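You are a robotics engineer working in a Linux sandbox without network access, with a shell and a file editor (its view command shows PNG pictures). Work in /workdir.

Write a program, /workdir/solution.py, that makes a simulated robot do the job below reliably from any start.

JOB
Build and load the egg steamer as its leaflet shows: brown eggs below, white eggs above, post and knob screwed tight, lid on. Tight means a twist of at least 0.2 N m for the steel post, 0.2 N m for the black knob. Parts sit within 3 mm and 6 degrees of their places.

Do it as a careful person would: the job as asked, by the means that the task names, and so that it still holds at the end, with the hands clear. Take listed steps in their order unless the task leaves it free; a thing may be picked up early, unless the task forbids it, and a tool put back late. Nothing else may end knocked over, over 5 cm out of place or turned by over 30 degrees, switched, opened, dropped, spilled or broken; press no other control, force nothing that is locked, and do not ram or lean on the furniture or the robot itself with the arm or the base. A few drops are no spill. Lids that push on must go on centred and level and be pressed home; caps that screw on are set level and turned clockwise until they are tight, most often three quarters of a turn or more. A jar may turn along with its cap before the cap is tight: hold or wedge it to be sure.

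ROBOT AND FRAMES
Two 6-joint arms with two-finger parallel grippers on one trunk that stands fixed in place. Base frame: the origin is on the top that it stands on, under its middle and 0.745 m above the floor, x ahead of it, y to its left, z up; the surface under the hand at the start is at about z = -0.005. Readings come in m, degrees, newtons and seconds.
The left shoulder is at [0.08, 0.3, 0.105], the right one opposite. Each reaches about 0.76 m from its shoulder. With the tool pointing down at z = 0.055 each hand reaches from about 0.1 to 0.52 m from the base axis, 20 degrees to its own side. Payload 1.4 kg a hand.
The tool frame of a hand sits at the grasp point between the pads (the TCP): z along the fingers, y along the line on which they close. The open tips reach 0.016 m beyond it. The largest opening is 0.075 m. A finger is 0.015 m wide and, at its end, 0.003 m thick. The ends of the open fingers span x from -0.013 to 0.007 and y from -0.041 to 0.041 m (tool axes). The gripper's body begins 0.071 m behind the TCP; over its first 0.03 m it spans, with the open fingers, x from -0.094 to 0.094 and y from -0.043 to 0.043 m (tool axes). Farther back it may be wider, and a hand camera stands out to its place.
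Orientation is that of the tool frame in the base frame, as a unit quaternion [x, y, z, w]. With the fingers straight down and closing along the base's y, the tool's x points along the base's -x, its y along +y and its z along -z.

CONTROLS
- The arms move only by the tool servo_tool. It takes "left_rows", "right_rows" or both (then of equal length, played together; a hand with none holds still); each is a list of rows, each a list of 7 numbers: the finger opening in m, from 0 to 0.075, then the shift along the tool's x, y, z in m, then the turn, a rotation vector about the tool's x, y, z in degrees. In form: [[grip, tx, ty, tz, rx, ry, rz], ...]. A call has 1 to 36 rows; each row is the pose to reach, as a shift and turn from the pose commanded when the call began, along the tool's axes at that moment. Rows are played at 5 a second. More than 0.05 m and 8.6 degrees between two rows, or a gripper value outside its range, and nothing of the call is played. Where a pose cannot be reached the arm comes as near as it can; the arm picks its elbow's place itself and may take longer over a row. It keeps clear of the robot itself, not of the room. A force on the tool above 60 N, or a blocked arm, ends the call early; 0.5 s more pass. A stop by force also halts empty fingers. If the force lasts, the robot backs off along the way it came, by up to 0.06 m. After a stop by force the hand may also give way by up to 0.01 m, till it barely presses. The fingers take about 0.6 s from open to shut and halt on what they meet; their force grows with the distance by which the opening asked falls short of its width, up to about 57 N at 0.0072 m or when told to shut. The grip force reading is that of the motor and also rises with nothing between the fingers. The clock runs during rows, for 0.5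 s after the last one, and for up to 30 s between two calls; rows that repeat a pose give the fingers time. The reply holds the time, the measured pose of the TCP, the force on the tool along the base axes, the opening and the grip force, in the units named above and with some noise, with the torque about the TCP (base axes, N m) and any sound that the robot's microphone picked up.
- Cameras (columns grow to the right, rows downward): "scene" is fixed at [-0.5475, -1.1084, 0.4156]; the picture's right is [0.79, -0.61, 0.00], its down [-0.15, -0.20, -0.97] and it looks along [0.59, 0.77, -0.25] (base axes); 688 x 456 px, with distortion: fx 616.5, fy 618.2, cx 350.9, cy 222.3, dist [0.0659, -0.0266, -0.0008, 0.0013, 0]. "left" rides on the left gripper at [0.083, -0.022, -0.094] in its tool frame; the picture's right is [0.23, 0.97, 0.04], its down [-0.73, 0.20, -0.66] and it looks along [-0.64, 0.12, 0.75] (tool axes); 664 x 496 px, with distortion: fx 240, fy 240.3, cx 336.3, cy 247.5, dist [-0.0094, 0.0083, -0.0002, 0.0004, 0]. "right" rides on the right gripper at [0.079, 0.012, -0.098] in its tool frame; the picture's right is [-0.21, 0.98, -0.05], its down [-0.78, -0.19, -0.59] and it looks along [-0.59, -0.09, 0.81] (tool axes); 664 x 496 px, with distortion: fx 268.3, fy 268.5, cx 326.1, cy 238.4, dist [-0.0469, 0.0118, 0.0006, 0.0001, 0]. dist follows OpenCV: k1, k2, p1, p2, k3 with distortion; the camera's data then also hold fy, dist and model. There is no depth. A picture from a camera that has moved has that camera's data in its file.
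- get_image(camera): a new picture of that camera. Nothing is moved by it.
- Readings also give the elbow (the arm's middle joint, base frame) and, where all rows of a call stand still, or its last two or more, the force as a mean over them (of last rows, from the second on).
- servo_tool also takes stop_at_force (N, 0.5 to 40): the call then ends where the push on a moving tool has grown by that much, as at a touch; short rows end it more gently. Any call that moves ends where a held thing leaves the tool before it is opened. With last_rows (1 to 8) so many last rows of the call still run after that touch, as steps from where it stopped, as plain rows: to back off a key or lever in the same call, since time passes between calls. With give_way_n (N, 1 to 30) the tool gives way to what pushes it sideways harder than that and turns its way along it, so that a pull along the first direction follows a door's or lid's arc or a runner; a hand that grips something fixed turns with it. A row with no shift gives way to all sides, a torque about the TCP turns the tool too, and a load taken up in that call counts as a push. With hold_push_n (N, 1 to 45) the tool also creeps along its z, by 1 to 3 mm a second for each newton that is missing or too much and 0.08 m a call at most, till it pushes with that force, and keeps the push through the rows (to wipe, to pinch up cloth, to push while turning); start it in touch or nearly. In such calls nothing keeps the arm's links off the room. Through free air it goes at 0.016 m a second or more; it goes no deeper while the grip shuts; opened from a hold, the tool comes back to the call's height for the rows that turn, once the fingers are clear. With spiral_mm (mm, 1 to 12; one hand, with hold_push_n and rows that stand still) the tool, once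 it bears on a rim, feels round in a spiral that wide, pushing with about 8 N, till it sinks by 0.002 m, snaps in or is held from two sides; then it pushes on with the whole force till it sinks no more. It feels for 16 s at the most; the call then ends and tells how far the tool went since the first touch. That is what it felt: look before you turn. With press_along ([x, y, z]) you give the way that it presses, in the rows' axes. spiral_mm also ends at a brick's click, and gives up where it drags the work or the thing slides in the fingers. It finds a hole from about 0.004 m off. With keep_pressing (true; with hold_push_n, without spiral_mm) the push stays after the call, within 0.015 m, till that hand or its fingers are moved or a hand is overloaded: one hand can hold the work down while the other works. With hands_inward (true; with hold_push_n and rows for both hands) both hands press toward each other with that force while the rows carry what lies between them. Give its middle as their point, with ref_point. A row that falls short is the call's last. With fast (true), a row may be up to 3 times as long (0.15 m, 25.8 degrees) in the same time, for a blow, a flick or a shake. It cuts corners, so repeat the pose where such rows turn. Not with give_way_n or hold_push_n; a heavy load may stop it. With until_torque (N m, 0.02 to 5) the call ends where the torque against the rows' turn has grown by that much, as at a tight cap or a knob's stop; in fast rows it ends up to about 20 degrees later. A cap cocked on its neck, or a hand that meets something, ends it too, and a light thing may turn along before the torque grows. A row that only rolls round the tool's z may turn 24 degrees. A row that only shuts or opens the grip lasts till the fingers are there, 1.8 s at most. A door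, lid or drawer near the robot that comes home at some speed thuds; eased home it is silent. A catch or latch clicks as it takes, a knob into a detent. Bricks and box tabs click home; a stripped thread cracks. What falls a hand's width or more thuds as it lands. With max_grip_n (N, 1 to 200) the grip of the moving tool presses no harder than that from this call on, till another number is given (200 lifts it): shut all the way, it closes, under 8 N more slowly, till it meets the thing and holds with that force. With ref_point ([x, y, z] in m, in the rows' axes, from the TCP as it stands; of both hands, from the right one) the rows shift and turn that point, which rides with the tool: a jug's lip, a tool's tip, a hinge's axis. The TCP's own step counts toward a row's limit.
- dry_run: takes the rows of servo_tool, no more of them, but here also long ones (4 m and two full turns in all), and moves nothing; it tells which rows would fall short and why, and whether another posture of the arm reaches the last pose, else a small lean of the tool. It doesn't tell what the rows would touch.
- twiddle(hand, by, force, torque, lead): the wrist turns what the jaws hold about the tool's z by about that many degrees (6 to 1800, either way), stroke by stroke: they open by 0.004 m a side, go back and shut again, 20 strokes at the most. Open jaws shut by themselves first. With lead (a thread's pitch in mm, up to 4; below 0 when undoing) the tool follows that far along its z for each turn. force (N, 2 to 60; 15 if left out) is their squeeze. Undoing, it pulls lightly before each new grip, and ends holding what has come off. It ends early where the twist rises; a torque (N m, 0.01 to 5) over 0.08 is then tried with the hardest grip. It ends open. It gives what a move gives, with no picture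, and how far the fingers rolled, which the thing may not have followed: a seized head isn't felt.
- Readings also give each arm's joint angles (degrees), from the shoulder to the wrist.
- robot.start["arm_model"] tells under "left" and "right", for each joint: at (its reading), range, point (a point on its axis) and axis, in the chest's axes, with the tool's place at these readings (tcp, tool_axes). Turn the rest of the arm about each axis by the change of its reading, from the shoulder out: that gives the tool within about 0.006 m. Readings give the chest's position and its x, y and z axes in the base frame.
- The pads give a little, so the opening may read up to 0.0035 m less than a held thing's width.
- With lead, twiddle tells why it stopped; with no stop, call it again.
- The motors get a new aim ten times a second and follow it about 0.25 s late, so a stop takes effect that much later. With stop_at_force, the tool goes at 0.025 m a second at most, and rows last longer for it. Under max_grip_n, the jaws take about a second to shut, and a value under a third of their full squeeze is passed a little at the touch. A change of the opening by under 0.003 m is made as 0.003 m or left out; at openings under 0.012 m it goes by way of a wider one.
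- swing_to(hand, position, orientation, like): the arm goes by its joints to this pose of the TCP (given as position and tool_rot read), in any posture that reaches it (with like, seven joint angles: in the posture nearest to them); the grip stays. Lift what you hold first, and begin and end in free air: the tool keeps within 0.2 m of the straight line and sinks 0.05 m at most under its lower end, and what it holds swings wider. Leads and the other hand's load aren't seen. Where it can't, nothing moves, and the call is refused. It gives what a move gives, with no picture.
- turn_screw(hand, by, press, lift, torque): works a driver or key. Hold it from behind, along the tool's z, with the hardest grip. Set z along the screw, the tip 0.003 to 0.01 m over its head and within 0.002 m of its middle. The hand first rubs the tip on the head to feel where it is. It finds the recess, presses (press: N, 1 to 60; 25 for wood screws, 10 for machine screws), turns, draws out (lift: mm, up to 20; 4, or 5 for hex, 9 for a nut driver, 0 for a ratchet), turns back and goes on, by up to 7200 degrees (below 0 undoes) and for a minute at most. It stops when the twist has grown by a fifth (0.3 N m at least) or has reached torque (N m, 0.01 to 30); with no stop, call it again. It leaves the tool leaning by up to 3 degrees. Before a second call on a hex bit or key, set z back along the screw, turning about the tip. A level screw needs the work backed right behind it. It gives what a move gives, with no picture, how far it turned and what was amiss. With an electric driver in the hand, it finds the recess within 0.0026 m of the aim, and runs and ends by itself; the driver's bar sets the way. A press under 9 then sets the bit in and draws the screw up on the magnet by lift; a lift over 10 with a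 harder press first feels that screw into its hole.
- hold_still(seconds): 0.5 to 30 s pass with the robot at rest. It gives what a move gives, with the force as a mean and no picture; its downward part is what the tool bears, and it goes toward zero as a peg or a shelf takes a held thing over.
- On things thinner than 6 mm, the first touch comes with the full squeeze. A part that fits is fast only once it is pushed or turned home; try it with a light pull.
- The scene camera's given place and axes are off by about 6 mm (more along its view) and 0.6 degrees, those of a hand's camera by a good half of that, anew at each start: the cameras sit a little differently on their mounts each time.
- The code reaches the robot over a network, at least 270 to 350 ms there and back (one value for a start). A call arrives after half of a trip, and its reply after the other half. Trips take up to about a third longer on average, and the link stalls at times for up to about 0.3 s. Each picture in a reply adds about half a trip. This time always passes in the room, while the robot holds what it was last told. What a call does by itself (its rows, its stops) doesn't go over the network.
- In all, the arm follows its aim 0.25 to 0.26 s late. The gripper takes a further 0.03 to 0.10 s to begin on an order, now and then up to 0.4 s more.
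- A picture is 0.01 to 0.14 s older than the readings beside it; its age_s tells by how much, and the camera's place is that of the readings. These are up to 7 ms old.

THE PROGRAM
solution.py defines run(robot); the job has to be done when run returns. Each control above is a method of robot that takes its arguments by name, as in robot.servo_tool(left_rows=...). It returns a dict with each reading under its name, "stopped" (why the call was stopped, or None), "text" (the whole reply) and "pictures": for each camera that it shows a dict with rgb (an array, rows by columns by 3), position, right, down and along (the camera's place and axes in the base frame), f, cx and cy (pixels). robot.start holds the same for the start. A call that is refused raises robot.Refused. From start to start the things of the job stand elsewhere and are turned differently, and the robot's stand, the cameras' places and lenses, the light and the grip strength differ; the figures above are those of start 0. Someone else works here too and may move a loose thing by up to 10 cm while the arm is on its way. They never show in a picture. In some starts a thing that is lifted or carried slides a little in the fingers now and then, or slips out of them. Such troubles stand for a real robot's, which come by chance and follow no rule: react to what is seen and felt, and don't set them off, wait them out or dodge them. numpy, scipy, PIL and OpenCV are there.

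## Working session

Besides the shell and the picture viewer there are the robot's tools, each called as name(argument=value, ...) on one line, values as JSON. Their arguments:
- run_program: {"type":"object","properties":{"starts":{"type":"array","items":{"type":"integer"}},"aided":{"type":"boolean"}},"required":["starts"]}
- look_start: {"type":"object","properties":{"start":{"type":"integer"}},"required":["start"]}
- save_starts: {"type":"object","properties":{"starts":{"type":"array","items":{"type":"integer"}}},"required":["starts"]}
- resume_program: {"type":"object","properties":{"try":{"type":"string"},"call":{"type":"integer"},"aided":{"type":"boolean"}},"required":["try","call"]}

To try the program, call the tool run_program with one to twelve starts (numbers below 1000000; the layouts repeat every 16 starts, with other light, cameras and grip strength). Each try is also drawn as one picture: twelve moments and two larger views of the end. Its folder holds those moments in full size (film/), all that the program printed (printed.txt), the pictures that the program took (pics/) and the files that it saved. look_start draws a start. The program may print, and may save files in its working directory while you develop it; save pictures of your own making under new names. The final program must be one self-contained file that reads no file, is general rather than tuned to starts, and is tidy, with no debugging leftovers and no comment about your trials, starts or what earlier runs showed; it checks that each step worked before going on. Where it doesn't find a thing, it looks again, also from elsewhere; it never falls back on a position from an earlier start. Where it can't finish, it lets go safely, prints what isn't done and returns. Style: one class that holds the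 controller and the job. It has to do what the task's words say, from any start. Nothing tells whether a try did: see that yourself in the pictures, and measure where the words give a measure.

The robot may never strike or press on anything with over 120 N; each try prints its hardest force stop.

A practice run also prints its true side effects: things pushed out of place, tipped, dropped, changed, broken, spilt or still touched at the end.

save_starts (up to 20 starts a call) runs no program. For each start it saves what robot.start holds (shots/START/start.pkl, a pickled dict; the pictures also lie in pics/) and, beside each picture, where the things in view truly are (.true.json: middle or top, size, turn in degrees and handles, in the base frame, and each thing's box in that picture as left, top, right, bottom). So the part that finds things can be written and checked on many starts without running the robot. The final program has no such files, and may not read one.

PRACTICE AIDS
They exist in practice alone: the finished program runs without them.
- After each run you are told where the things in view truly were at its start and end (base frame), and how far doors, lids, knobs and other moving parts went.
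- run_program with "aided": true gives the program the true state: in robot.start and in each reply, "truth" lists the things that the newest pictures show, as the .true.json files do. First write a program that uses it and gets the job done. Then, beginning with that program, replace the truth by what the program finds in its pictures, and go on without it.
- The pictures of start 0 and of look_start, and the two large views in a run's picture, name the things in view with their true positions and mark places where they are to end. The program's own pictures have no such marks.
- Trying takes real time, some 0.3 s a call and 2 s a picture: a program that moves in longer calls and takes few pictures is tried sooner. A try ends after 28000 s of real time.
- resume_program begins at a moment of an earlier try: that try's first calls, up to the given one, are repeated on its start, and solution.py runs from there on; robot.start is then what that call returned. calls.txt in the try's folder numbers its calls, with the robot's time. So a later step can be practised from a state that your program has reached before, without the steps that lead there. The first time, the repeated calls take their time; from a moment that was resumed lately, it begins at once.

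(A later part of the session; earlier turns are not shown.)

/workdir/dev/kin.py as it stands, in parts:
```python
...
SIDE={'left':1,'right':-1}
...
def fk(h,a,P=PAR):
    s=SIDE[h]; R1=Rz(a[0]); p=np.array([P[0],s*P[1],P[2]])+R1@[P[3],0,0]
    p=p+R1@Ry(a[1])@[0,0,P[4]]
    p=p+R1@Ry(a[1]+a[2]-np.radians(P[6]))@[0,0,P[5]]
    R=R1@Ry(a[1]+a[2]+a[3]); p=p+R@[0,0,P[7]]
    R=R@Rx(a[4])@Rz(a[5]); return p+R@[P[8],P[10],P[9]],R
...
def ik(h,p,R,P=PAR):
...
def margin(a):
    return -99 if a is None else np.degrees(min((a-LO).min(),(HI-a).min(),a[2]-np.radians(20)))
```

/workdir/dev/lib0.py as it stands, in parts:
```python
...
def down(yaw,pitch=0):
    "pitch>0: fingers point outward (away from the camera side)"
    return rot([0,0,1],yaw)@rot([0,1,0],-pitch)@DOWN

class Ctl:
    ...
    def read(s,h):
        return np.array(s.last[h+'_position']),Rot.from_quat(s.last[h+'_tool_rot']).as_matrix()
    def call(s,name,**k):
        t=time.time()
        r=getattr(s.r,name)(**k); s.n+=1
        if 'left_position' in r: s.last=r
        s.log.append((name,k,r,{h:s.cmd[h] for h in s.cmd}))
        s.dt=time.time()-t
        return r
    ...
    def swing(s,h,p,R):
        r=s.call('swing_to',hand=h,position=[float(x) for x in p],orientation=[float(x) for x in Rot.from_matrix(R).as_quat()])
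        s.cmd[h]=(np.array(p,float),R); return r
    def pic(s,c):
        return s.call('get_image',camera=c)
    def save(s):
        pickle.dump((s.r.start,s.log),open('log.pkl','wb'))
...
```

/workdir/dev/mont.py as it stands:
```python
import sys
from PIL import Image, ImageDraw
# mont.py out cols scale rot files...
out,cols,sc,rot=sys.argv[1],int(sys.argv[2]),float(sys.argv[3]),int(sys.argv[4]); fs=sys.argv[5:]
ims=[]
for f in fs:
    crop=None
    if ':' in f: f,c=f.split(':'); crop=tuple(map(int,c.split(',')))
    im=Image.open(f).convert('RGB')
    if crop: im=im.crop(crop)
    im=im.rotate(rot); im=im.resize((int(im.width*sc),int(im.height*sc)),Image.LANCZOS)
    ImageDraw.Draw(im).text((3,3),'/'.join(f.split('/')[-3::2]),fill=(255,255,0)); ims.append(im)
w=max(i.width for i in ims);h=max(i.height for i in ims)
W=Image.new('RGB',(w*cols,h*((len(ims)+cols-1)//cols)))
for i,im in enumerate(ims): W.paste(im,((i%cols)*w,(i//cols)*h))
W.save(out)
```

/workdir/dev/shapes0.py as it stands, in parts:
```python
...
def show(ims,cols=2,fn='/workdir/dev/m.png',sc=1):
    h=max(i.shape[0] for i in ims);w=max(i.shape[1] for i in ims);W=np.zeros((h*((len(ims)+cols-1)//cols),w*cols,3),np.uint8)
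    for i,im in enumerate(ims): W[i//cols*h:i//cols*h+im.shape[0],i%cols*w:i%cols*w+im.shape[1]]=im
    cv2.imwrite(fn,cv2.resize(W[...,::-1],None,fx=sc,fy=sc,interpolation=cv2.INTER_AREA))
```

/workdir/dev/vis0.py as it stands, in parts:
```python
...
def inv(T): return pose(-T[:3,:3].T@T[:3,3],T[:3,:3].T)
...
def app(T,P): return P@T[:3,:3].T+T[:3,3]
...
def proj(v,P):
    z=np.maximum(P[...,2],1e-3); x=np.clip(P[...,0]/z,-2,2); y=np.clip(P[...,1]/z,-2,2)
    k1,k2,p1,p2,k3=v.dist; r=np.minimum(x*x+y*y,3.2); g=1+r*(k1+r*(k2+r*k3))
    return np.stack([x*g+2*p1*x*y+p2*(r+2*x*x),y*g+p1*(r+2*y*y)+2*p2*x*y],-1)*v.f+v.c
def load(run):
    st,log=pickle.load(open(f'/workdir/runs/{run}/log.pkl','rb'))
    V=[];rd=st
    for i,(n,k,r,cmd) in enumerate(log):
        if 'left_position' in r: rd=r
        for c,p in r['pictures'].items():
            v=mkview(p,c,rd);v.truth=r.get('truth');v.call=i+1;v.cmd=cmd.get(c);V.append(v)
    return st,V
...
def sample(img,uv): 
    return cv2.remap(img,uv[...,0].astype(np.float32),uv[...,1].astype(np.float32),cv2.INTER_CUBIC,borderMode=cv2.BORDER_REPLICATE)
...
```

View /workdir/dev/m.png

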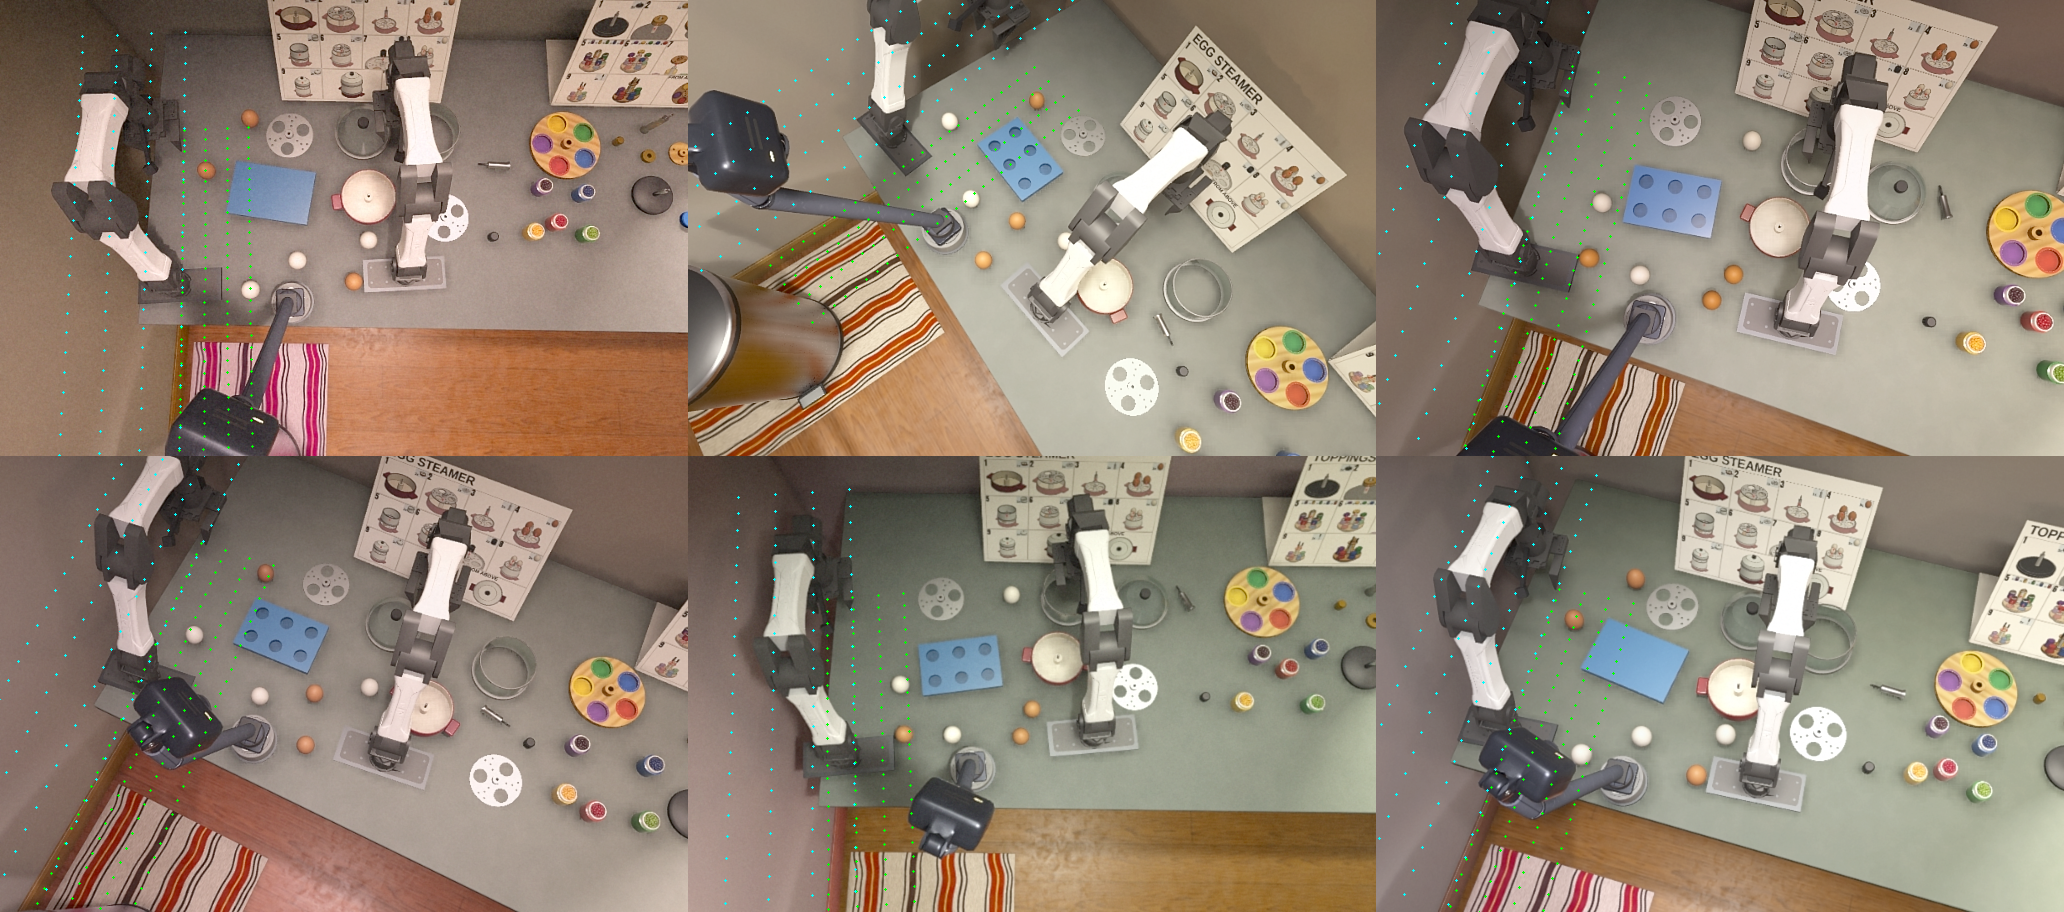

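```bash
cd /workdir; cat >> dev/lib0.py <<'E'
    def both(s,goal,grip=None):
        A={h:(ik(h,*s.cmd[h]),ik(h,*goal[h])) for h in goal}
        for h in goal:
            assert margin(A[h][1])>1,(h,goal[h],A[h][1])
            if grip is not None: s.grip[h]=grip
        n=1
        while True:
            P={h:[fk(h,a+(b-a)*i/n) for i in range(n+1)] for h,(a,b) in A.items()}
            if all(np.linalg.norm(a[0]-b[0])<0.045 and Rot.from_matrix(a[1].T@b[1]).magnitude()<np.radians(8) for p in P.values() for a,b in zip(p,p[1:])): break
            n+=1
        for i in range(1,n+1,20):
            k={}
            for h in goal:
                p0,R0=s.cmd[h];Q=P[h][i:i+20]
                k[h+'_rows']=[[float(x) for x in [s.grip[h],*(R0.T@(a-p0)),*np.degrees(Rot.from_matrix(R0.T@b).as_rotvec())]] for a,b in Q];s.cmd[h]=Q[-1]
            r=s.call('servo_tool',**k)
            bad=[(k,v) for k,v in r.items() if 'reach' in k]
            if bad or r['stopped']:
                print('short',s.n,bad,r['stopped'])
                for h in goal: s.swing(h,*s.cmd[h])
def polar(h,az,r,z,yaw,pitch):
    sg=-SIDE[h];a=np.radians(az*sg)
    return np.array([.06+r*np.cos(a),SIDE[h]*.3+r*np.sin(a),z]),down((az+yaw)*sg,pitch)
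SURVEY=[(-25,.22,.17,-85,10),(-20,.25,.2,-30,20),(0,.26,.22,0,22),(0,.22,.125,0,-8),(42,.24,.22,0,20),(48,.22,.16,20,0),(55,.2,.16,90,0)]
def survey(c):
    for h in SIDE:
        p,R=c.read(h); c.swing(h,p+[0,0,.01],R)
    for i in range(7):
        c.both({'right':polar('right',*SURVEY[i]),'left':polar('left',*SURVEY[6-i])},grip=0.0 if i in(1,2,4,5) else 0.075)
        c.pic('left');c.pic('right')
        if i in(0,6): c.pic('scene')
E
cat dev/kin.py dev/lib0.py > solution.py; cat >> solution.py <<'E'
def run(robot):
    np.set_printoptions(suppress=True,linewidth=200)
    t=time.time()
    c=Ctl(robot); survey(c); c.save()
    print('real',time.time()-t, time.strftime('%X'))
E
```

```text
(no output)
```

run_program(starts=[0,8,14,19], aided=true)

```text
start 0: the program ran to its end; ended at 31 s after 25 calls; force stops 0; side effects: none; picture: runs/007_start0/film.png
truly, at the start (base frame, m): steamer base middle [0.257, -0.12, 0.024], turned -97.0 degrees; egg rack middle [-0.031, -0.42, 0.003], turned 178.0 degrees; glass collar middle [0.385, -0.366, 0.033], turned 71.0 degrees; egg rack middle [0.489, 0.176, 0.003], turned 0.0 degrees; glass lid middle [0.412, -0.139, 0.034], turned -102.0 degrees; brown egg middle [0.289, 0.192, 0.029], turned -137.0 degrees; brown egg middle [0.132, -0.06, 0.022], turned -162.0 degrees; brown egg middle [0.354, 0.253, 0.022], turned 16.0 degrees; white egg middle [0.43, 0.058, 0.022], turned -68.0 degrees; white egg middle [0.135, 0.083, 0.022], turned 117.0 degrees; white egg middle [0.476, -0.052, 0.022], turned 20.0 degrees; steel post middle [0.336, -0.491, 0.005], turned 71.0 degrees; black knob middle [0.251, -0.423, 0.008], turned -108.0 degrees; egg holder middle [0.309, 0.12, 0.004], turned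 -102.0 degrees; egg steamer leaflet middle [0.637, -0.219, 0.126], turned -102.0 degrees; yellow topping pot middle [0.16, -0.565, 0.02], turned 71.0 degrees
truly, at the end (base frame, m): steamer base middle [0.257, -0.12, 0.024], turned -97.0 degrees; egg rack middle [-0.031, -0.42, 0.003], turned 178.0 degrees; glass collar middle [0.318, -0.295, 0.033], turned 71.0 degrees; egg rack middle [0.489, 0.176, 0.003], turned 0.0 degrees; glass lid middle [0.412, -0.139, 0.034], turned -102.0 degrees; brown egg middle [0.289, 0.192, 0.029], turned -137.0 degrees; brown egg middle [0.132, -0.06, 0.022], turned -162.0 degrees; brown egg middle [0.354, 0.253, 0.022], turned 16.0 degrees; white egg middle [0.43, 0.058, 0.022], turned -68.0 degrees; white egg middle [0.135, 0.083, 0.022], turned 117.0 degrees; white egg middle [0.476, -0.052, 0.022], turned 20.0 degrees; steel post middle [0.336, -0.491, 0.005], turned 71.0 degrees; black knob middle [0.251, -0.423, 0.008], turned -108.0 degrees; egg holder middle [0.309, 0.12, 0.004], turned -102.0 degrees
real 35.47483253479004 14:06:11

start 8: the program ran to its end; ended at 28 s after 25 calls; force stops 0; side effects: none; picture: runs/007_start8/film.png
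truly, at the start (base frame, m): steamer base middle [0.234, -0.109, 0.028], turned -11.0 degrees; egg rack middle [0.211, -0.343, 0.007], turned -93.0 degrees; glass collar middle [0.413, -0.12, 0.037], turned 97.0 degrees; egg rack middle [0.505, 0.151, 0.007], turned -86.0 degrees; glass lid middle [0.37, -0.345, 0.038], turned -122.0 degrees; brown egg middle [0.291, 0.303, 0.026], turned -98.0 degrees; brown egg middle [0.082, 0.076, 0.026], turned 3.0 degrees; brown egg middle [0.265, 0.401, 0.02], turned -103.0 degrees; white egg middle [0.462, 0.028, 0.026], turned -114.0 degrees; white egg middle [0.353, -0.031, 0.02], turned -155.0 degrees; white egg middle [0.13, 0.187, 0.026], turned 11.0 degrees; steel post middle [0.264, -0.486, 0.008], turned -37.0 degrees; black knob middle [0.091, -0.485, 0.011], turned -176.0 degrees; egg holder middle [0.309, 0.136, 0.007], turned -108.0 degrees; egg steamer leaflet middle [0.638, -0.183, 0.142], turned -101.0 degrees; purple topping pot middle [0.21, -0.587, 0.024], turned 103.0 degrees
truly, at the end (base frame, m): steamer base middle [0.234, -0.109, 0.028], turned -11.0 degrees; egg rack middle [0.211, -0.343, 0.007], turned -93.0 degrees; glass collar middle [0.413, -0.12, 0.037], turned 97.0 degrees; egg rack middle [0.505, 0.151, 0.007], turned -86.0 degrees; glass lid middle [0.37, -0.345, 0.038], turned -122.0 degrees; brown egg middle [0.291, 0.303, 0.026], turned -98.0 degrees; brown egg middle [0.082, 0.076, 0.026], turned 3.0 degrees; brown egg middle [0.265, 0.401, 0.02], turned -103.0 degrees; white egg middle [0.462, 0.028, 0.026], turned -114.0 degrees; white egg middle [0.353, -0.031, 0.02], turned -155.0 degrees; white egg middle [0.13, 0.187, 0.026], turned 11.0 degrees; steel post middle [0.264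, -0.486, 0.008], turned -37.0 degrees; egg holder middle [0.309, 0.136, 0.007], turned -108.0 degrees; yellow topping pot middle [0.096, -0.549, 0.024], turned 46.0 degrees
real 33.80778503417969 14:06:11

start 14: the program ran to its end; ended at 28 s after 25 calls; force stops 0; side effects: none; picture: runs/007_start14/film.png
truly, at the start (base frame, m): steamer base middle [0.259, 0.195, 0.031], turned 175.0 degrees; egg rack middle [0.299, -0.008, 0.008], turned 2.0 degrees; glass collar middle [0.494, 0.124, 0.041], turned -22.0 degrees; egg rack middle [0.659, 0.42, 0.008], turned -38.0 degrees; glass lid middle [0.457, -0.11, 0.042], turned 63.0 degrees; brown egg middle [0.505, 0.562, 0.029], turned 174.0 degrees; brown egg middle [0.239, 0.493, 0.029], turned 178.0 degrees; brown egg middle [0.342, 0.364, 0.036], turned -104.0 degrees; white egg middle [0.558, 0.284, 0.029], turned 9.0 degrees; white egg middle [0.239, 0.41, 0.029], turned -6.0 degrees; white egg middle [0.49, 0.339, 0.029], turned 15.0 degrees; steel post middle [0.167, -0.01, 0.01], turned 170.0 degrees; black knob middle [0.132, -0.186, 0.013], turned -38.0 degrees; purple topping pot middle [0.298, -0.303, 0.024], turned 26.0 degrees; bamboo turntable middle [0.411, -0.457, 0.016], turned -117.0 degrees; yellow topping pot middle [0.195, -0.217, 0.024], turned 47.0 degrees
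truly, at the end (base frame, m): steamer base middle [0.259, 0.195, 0.031], turned 175.0 degrees; egg rack middle [0.299, -0.008, 0.008], turned 2.0 degrees; glass collar middle [0.494, 0.124, 0.041], turned -22.0 degrees; egg rack middle [0.659, 0.42, 0.008], turned -38.0 degrees; glass lid middle [0.457, -0.11, 0.042], turned 63.0 degrees; brown egg middle [0.505, 0.562, 0.029], turned 174.0 degrees; brown egg middle [0.239, 0.493, 0.029], turned 178.0 degrees; brown egg middle [0.342, 0.364, 0.036], turned -104.0 degrees; white egg middle [0.558, 0.284, 0.029], turned 9.0 degrees; white egg middle [0.239, 0.41, 0.029], turned -6.0 degrees; white egg middle [0.49, 0.339, 0.029], turned 15.0 degrees; steel post middle [0.167, -0.01, 0.01], turned 170.0 degrees; black knob middle [0.132, -0.186, 0.013], turned -38.0 degrees; yellow topping pot middle [0.195, -0.217, 0.024], turned 47.0 degrees; egg holder middle [0.395, 0.427, 0.008], turned -104.0 degrees; red topping pot middle [0.17, -0.342, 0.024], turned 68.0 degrees
real 33.8734233379364 14:06:10

start 19: the program ran to its end; ended at 31 s after 25 calls; force stops 0; side effects: none; picture: runs/007_start19/film.png
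truly, at the start (base frame, m): steamer base middle [0.212, -0.042, 0.022], turned -42.0 degrees; egg rack middle [0.25, -0.307, 0.001], turned -88.0 degrees; glass collar middle [0.459, -0.336, 0.032], turned 69.0 degrees; egg rack middle [0.484, 0.066, 0.001], turned 16.0 degrees; glass lid middle [0.45, -0.113, 0.033], turned -178.0 degrees; brown egg middle [0.325, 0.311, 0.021], turned 76.0 degrees; brown egg middle [0.485, 0.223, 0.021], turned -109.0 degrees; brown egg middle [0.345, 0.081, 0.027], turned 18.0 degrees; white egg middle [0.146, -0.232, 0.014], turned -141.0 degrees; white egg middle [0.196, 0.147, 0.021], turned 179.0 degrees; white egg middle [0.278, 0.086, 0.027], turned 158.0 degrees; steel post middle [0.263, -0.467, 0.003], turned -53.0 degrees; black knob middle [0.203, -0.163, 0.006], turned 110.0 degrees; egg holder middle [0.316, 0.151, 0.002], turned -94.0 degrees; purple topping pot middle [0.294, -0.563, 0.019], turned 125.0 degrees; yellow topping pot middle [0.208, -0.511, 0.019], turned 35.0 degrees
truly, at the end (base frame, m): steamer base middle [0.212, -0.042, 0.022], turned -42.0 degrees; egg rack middle [0.25, -0.307, 0.001], turned -88.0 degrees; glass collar middle [0.459, -0.336, 0.032], turned 69.0 degrees; egg rack middle [0.484, 0.066, 0.001], turned 16.0 degrees; glass lid middle [0.45, -0.113, 0.033], turned -178.0 degrees; brown egg middle [0.325, 0.311, 0.021], turned 76.0 degrees; brown egg middle [0.485, 0.223, 0.021], turned -109.0 degrees; brown egg middle [0.345, 0.081, 0.027], turned 18.0 degrees; white egg middle [0.146, -0.232, 0.014], turned -141.0 degrees; white egg middle [0.196, 0.147, 0.021], turned 179.0 degrees; white egg middle [0.278, 0.086, 0.027], turned 158.0 degrees; steel post middle [0.263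, -0.467, 0.003], turned -53.0 degrees; black knob middle [0.203, -0.163, 0.006], turned 110.0 degrees; egg holder middle [0.316, 0.151, 0.002], turned -94.0 degrees; yellow topping pot middle [0.208, -0.511, 0.019], turned 35.0 degrees
real 34.89487171173096 14:06:10
```

```bash
cd /workdir; cat dev/kin.py dev/lib0.py > solution.py; cat >> solution.py <<'E'
def run(robot):
    np.set_printoptions(suppress=True,linewidth=200)
    c=Ctl(robot); survey(c)
    c.both({'right':polar('right',30,.24,.12,0,-14),'left':polar('left',20,.24,.12,0,-14)})
    for g in(.075,.05,.025,0):
        c.both(dict(c.cmd),grip=g); c.call('hold_still',seconds=.5); c.pic('left'); c.pic('right')
    c.both({'right':(np.array([.3,-.12,.15]),down(0,0)),'left':(np.array([.24,.08,.29]),down(-60,68))},grip=.075)
    for y in(0,-60,30,75,120,150):
        c.both({'right':(np.array([.3,-.12,.15])+down(y,0)[:,0]*.044,down(y,0))}); c.pic('left'); c.pic('right')
    c.save()
E
```

```text
(no output)
```

run_program(starts=[9], aided=true)

```text
start 9: the program ran to its end; ended at 76 s after 61 calls; force stops 0; side effects: none; picture: runs/008_start9/film.png
truly, at the start (base frame, m): steamer base middle [0.209, 0.04, 0.03], turned -12.0 degrees; egg rack middle [0.144, -0.14, 0.007], turned 126.0 degrees; glass collar middle [0.444, -0.209, 0.04], turned -78.0 degrees; egg rack middle [0.422, 0.285, 0.007], turned -72.0 degrees; glass lid middle [0.404, 0.096, 0.042], turned -146.0 degrees; brown egg middle [0.247, 0.509, 0.028], turned 22.0 degrees; brown egg middle [0.226, 0.189, 0.028], turned 3.0 degrees; brown egg middle [0.37, 0.48, 0.028], turned 52.0 degrees; white egg middle [0.114, 0.474, 0.028], turned 158.0 degrees; white egg middle [0.036, 0.166, 0.028],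 turned 109.0 degrees; white egg middle [0.251, 0.263, 0.036], turned -32.0 degrees; steel post middle [0.204, -0.259, 0.009], turned -15.0 degrees; black knob middle [0.487, -0.046, 0.012], turned 174.0 degrees; bamboo turntable middle [0.44, -0.404, 0.016], turned -22.0 degrees; egg holder middle [0.234, 0.345, 0.007], turned -105.0 degrees; purple topping pot middle [0.263, -0.444, 0.023], turned 54.0 degrees
truly, at the end (base frame, m): steamer base middle [0.209, 0.04, 0.03], turned -12.0 degrees; egg rack middle [0.144, -0.14, 0.007], turned 126.0 degrees; glass collar middle [0.51, -0.225, 0.04], turned -77.0 degrees; egg rack middle [0.422, 0.285, 0.007], turned -72.0 degrees; glass lid middle [0.404, 0.096, 0.042], turned -146.0 degrees; brown egg middle [0.247, 0.509, 0.028], turned 22.0 degrees; brown egg middle [0.226, 0.189, 0.028], turned 3.0 degrees; brown egg middle [0.37, 0.48, 0.028], turned 52.0 degrees; white egg middle [0.114, 0.474, 0.028], turned 158.0 degrees; white egg middle [0.036, 0.166, 0.028], turned 109.0 degrees; white egg middle [0.251, 0.263, 0.036], turned -32.0 degrees; steel post middle [0.204, -0.259, 0.009], turned -15.0 degrees; black knob middle [0.487, -0.046, 0.012], turned 174.0 degrees; bamboo turntable middle [0.44, -0.404, 0.016], turned -22.0 degrees; yellow topping pot middle [0.156, -0.38, 0.023], turned 141.0 degrees; purple topping pot middle [0.263, -0.444, 0.023], turned 54.0 degrees
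```

```bash
cd /workdir; d=$(ls -d runs/*_start9|tail -1); f=($d/pics/*_left.png); g=($d/pics/*_right.png); python3 dev/mont.py dev/m.png 4 0.75 180 ${f[@]:8} ${g[8]} ${g[11]}; python3 -c "
import cv2;i=cv2.imread('/workdir/dev/m.png');cv2.imwrite('/workdir/dev/m.png',255*(i/255)**.6)"
```

```text
[ WARN:0@0.174] global loadsave.cpp:1063 imwrite_ Unsupported depth image for selected encoder is fallbacked to CV_8U.
```

View /workdir/dev/m.png

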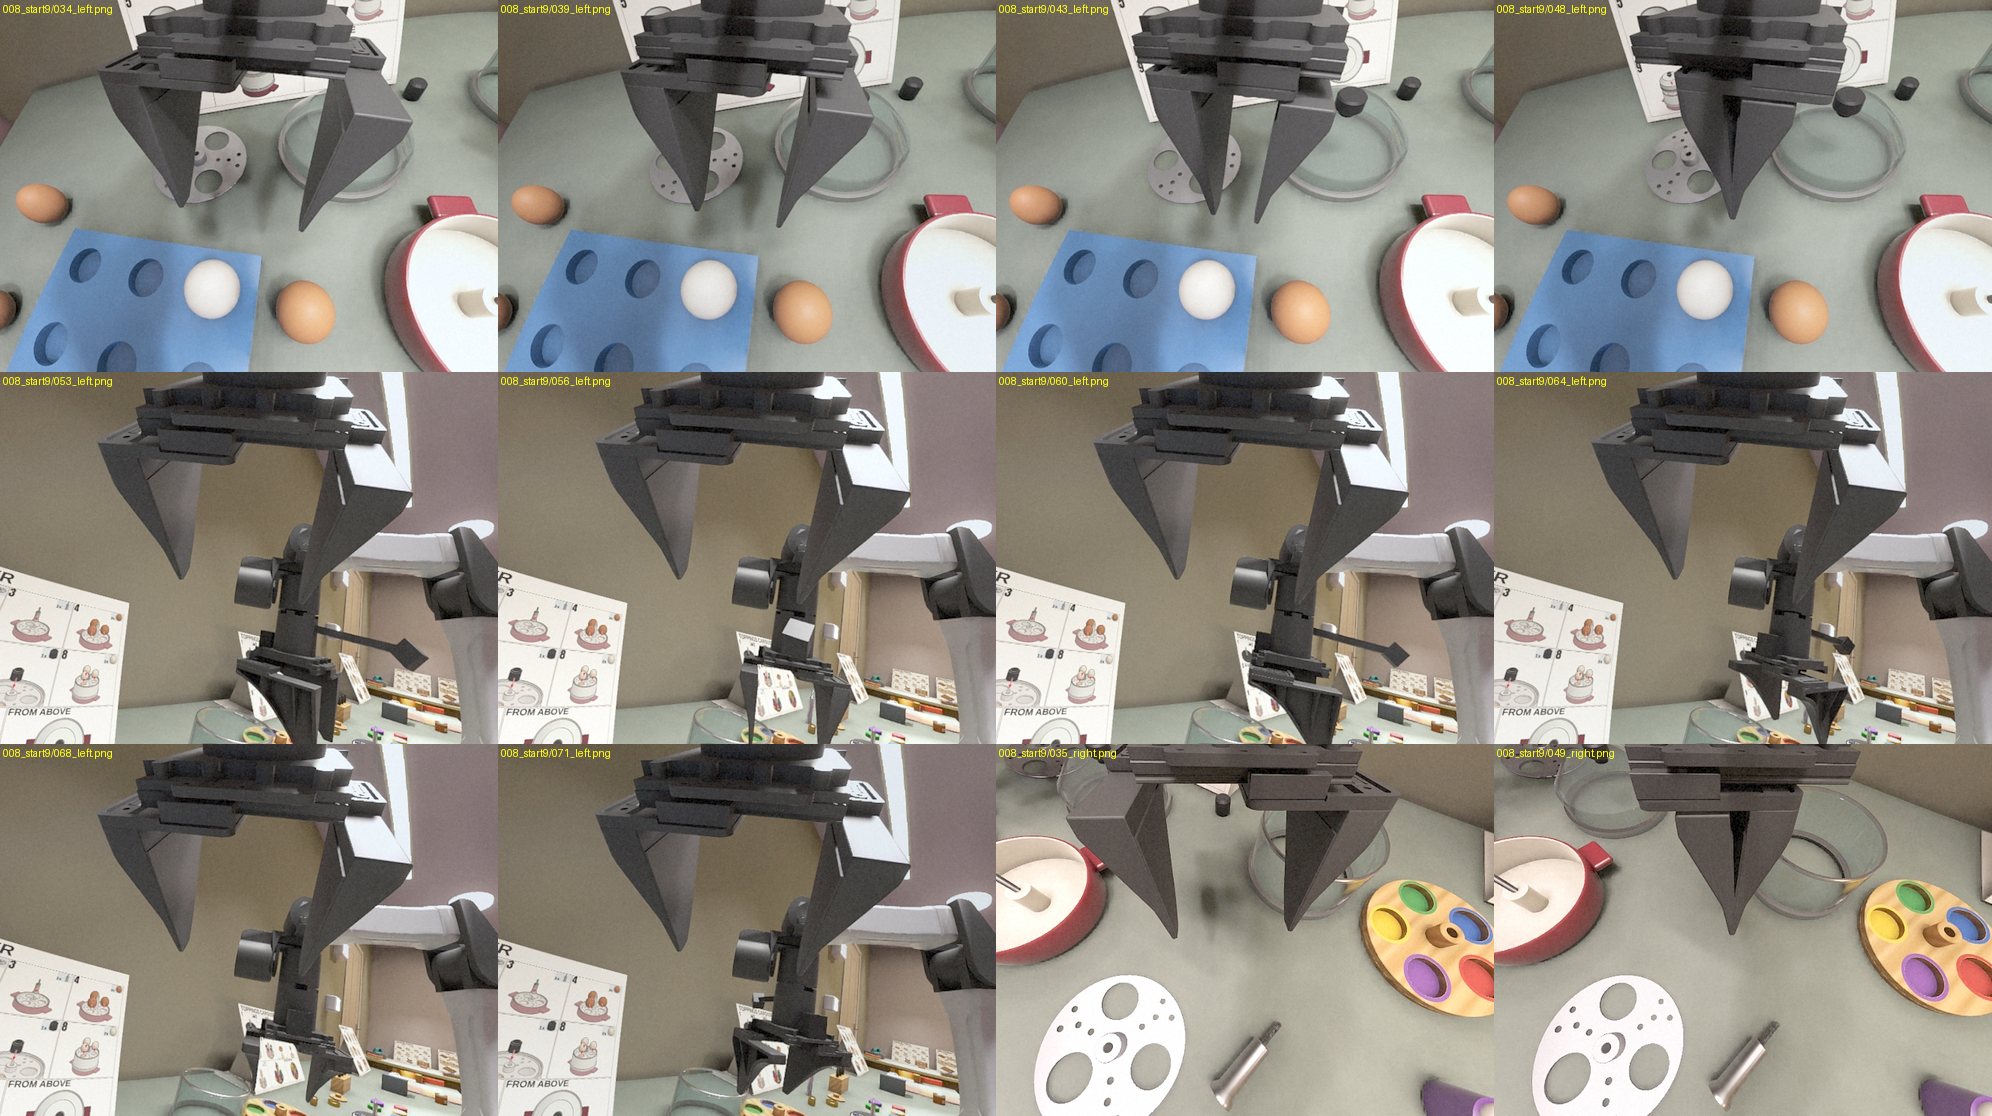

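```bash
cd /workdir/dev
python3 - <<'E'
from shapes0 import *
st,V=load('008_start9');L=[v for v in V if v.name=='left'];Rr=[v for v in V if v.name=='right']
def rect(v,M,org,ax,ay,xr,yr,k=4):
    X,Y=np.meshgrid(np.arange(*xr,1/k),np.arange(*yr,1/k));P=(np.array(org)+X[...,None]*np.array(ax)+Y[...,None]*np.array(ay))/1000
    im=sample(v.rgb,proj(v,app(M,P)));im=(255*np.clip(im/160,0,1)**.7).astype(np.uint8);o=im.copy()
    for x in range(xr[0],xr[1],10): cv2.line(o,((x-xr[0])*k,0),((x-xr[0])*k,9999),(0,255,0) if x else (255,0,0),1);x%20 or cv2.putText(im,str(x),((x-xr[0])*k,12),0,.4,(255,255,0))
    for y in range(yr[0],yr[1],10): cv2.line(o,(0,(y-yr[0])*k),(9999,(y-yr[0])*k),(0,255,0) if y else (255,0,0),1);y%20 or cv2.putText(im,str(y),(0,(y-yr[0])*k),0,.4,(255,255,0))
    return cv2.addWeighted(im,.8,o,.2,0)
ims=[]
for i,y in((13,45),):
    v=L[i];ims.append(rect(v,inv(v.T)@Rr[i].tool,[0,y,0],[1,0,0],[0,0,1],(-130,110),(-200,40)))
v=L[12];ims.append(rect(v,inv(v.T)@Rr[12].tool,[-10,0,0],[0,1,0],[0,0,1],(-90,90),(-200,40)))
for v in(L[7],Rr[7]): ims.append(rect(v,inv(v.T)@v.tool,[7,0,0],[0,1,0],[0,0,1],(-70,70),(-80,30),6))
show(ims,2)
E
```

```text
(no output)
```

View /workdir/dev/m.png

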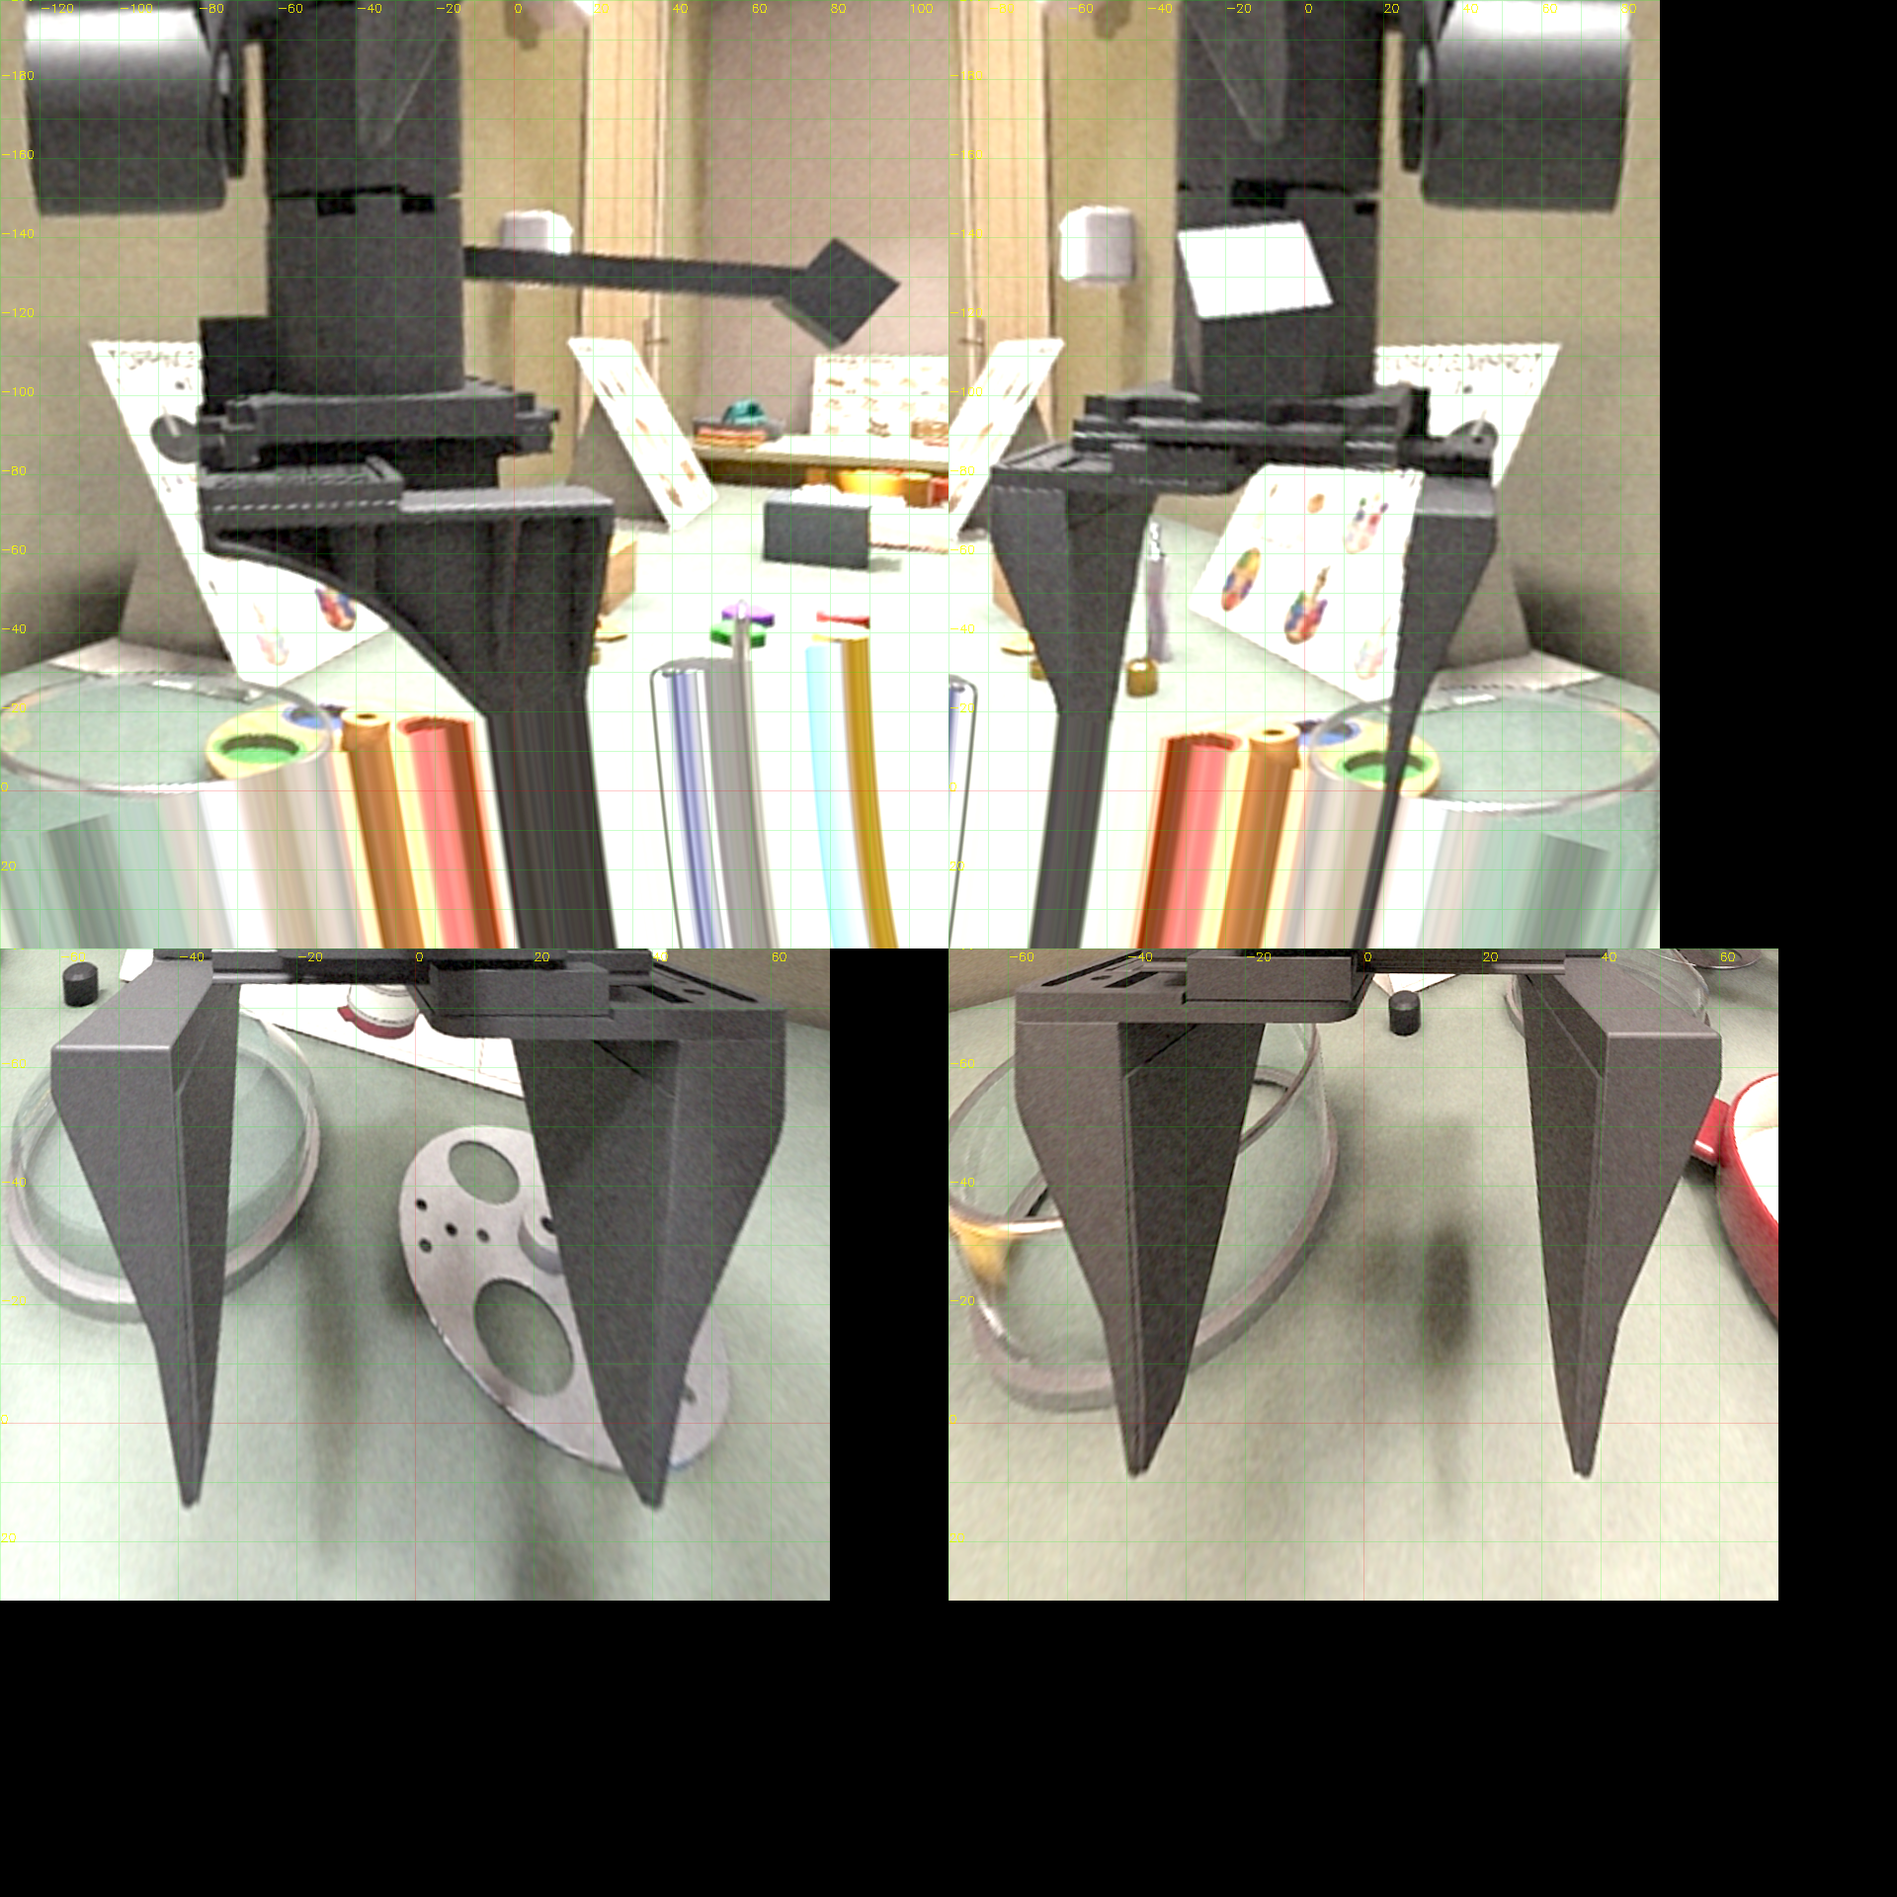

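```bash
cd /workdir; cat dev/kin.py dev/lib0.py > solution.py; cat >> solution.py <<'E'
def run(robot):
    t=time.time()
    c=Ctl(robot); survey(c); c.save()
    print('real',round(time.time()-t), time.strftime('%X'))
E
```

```text
(no output)
```

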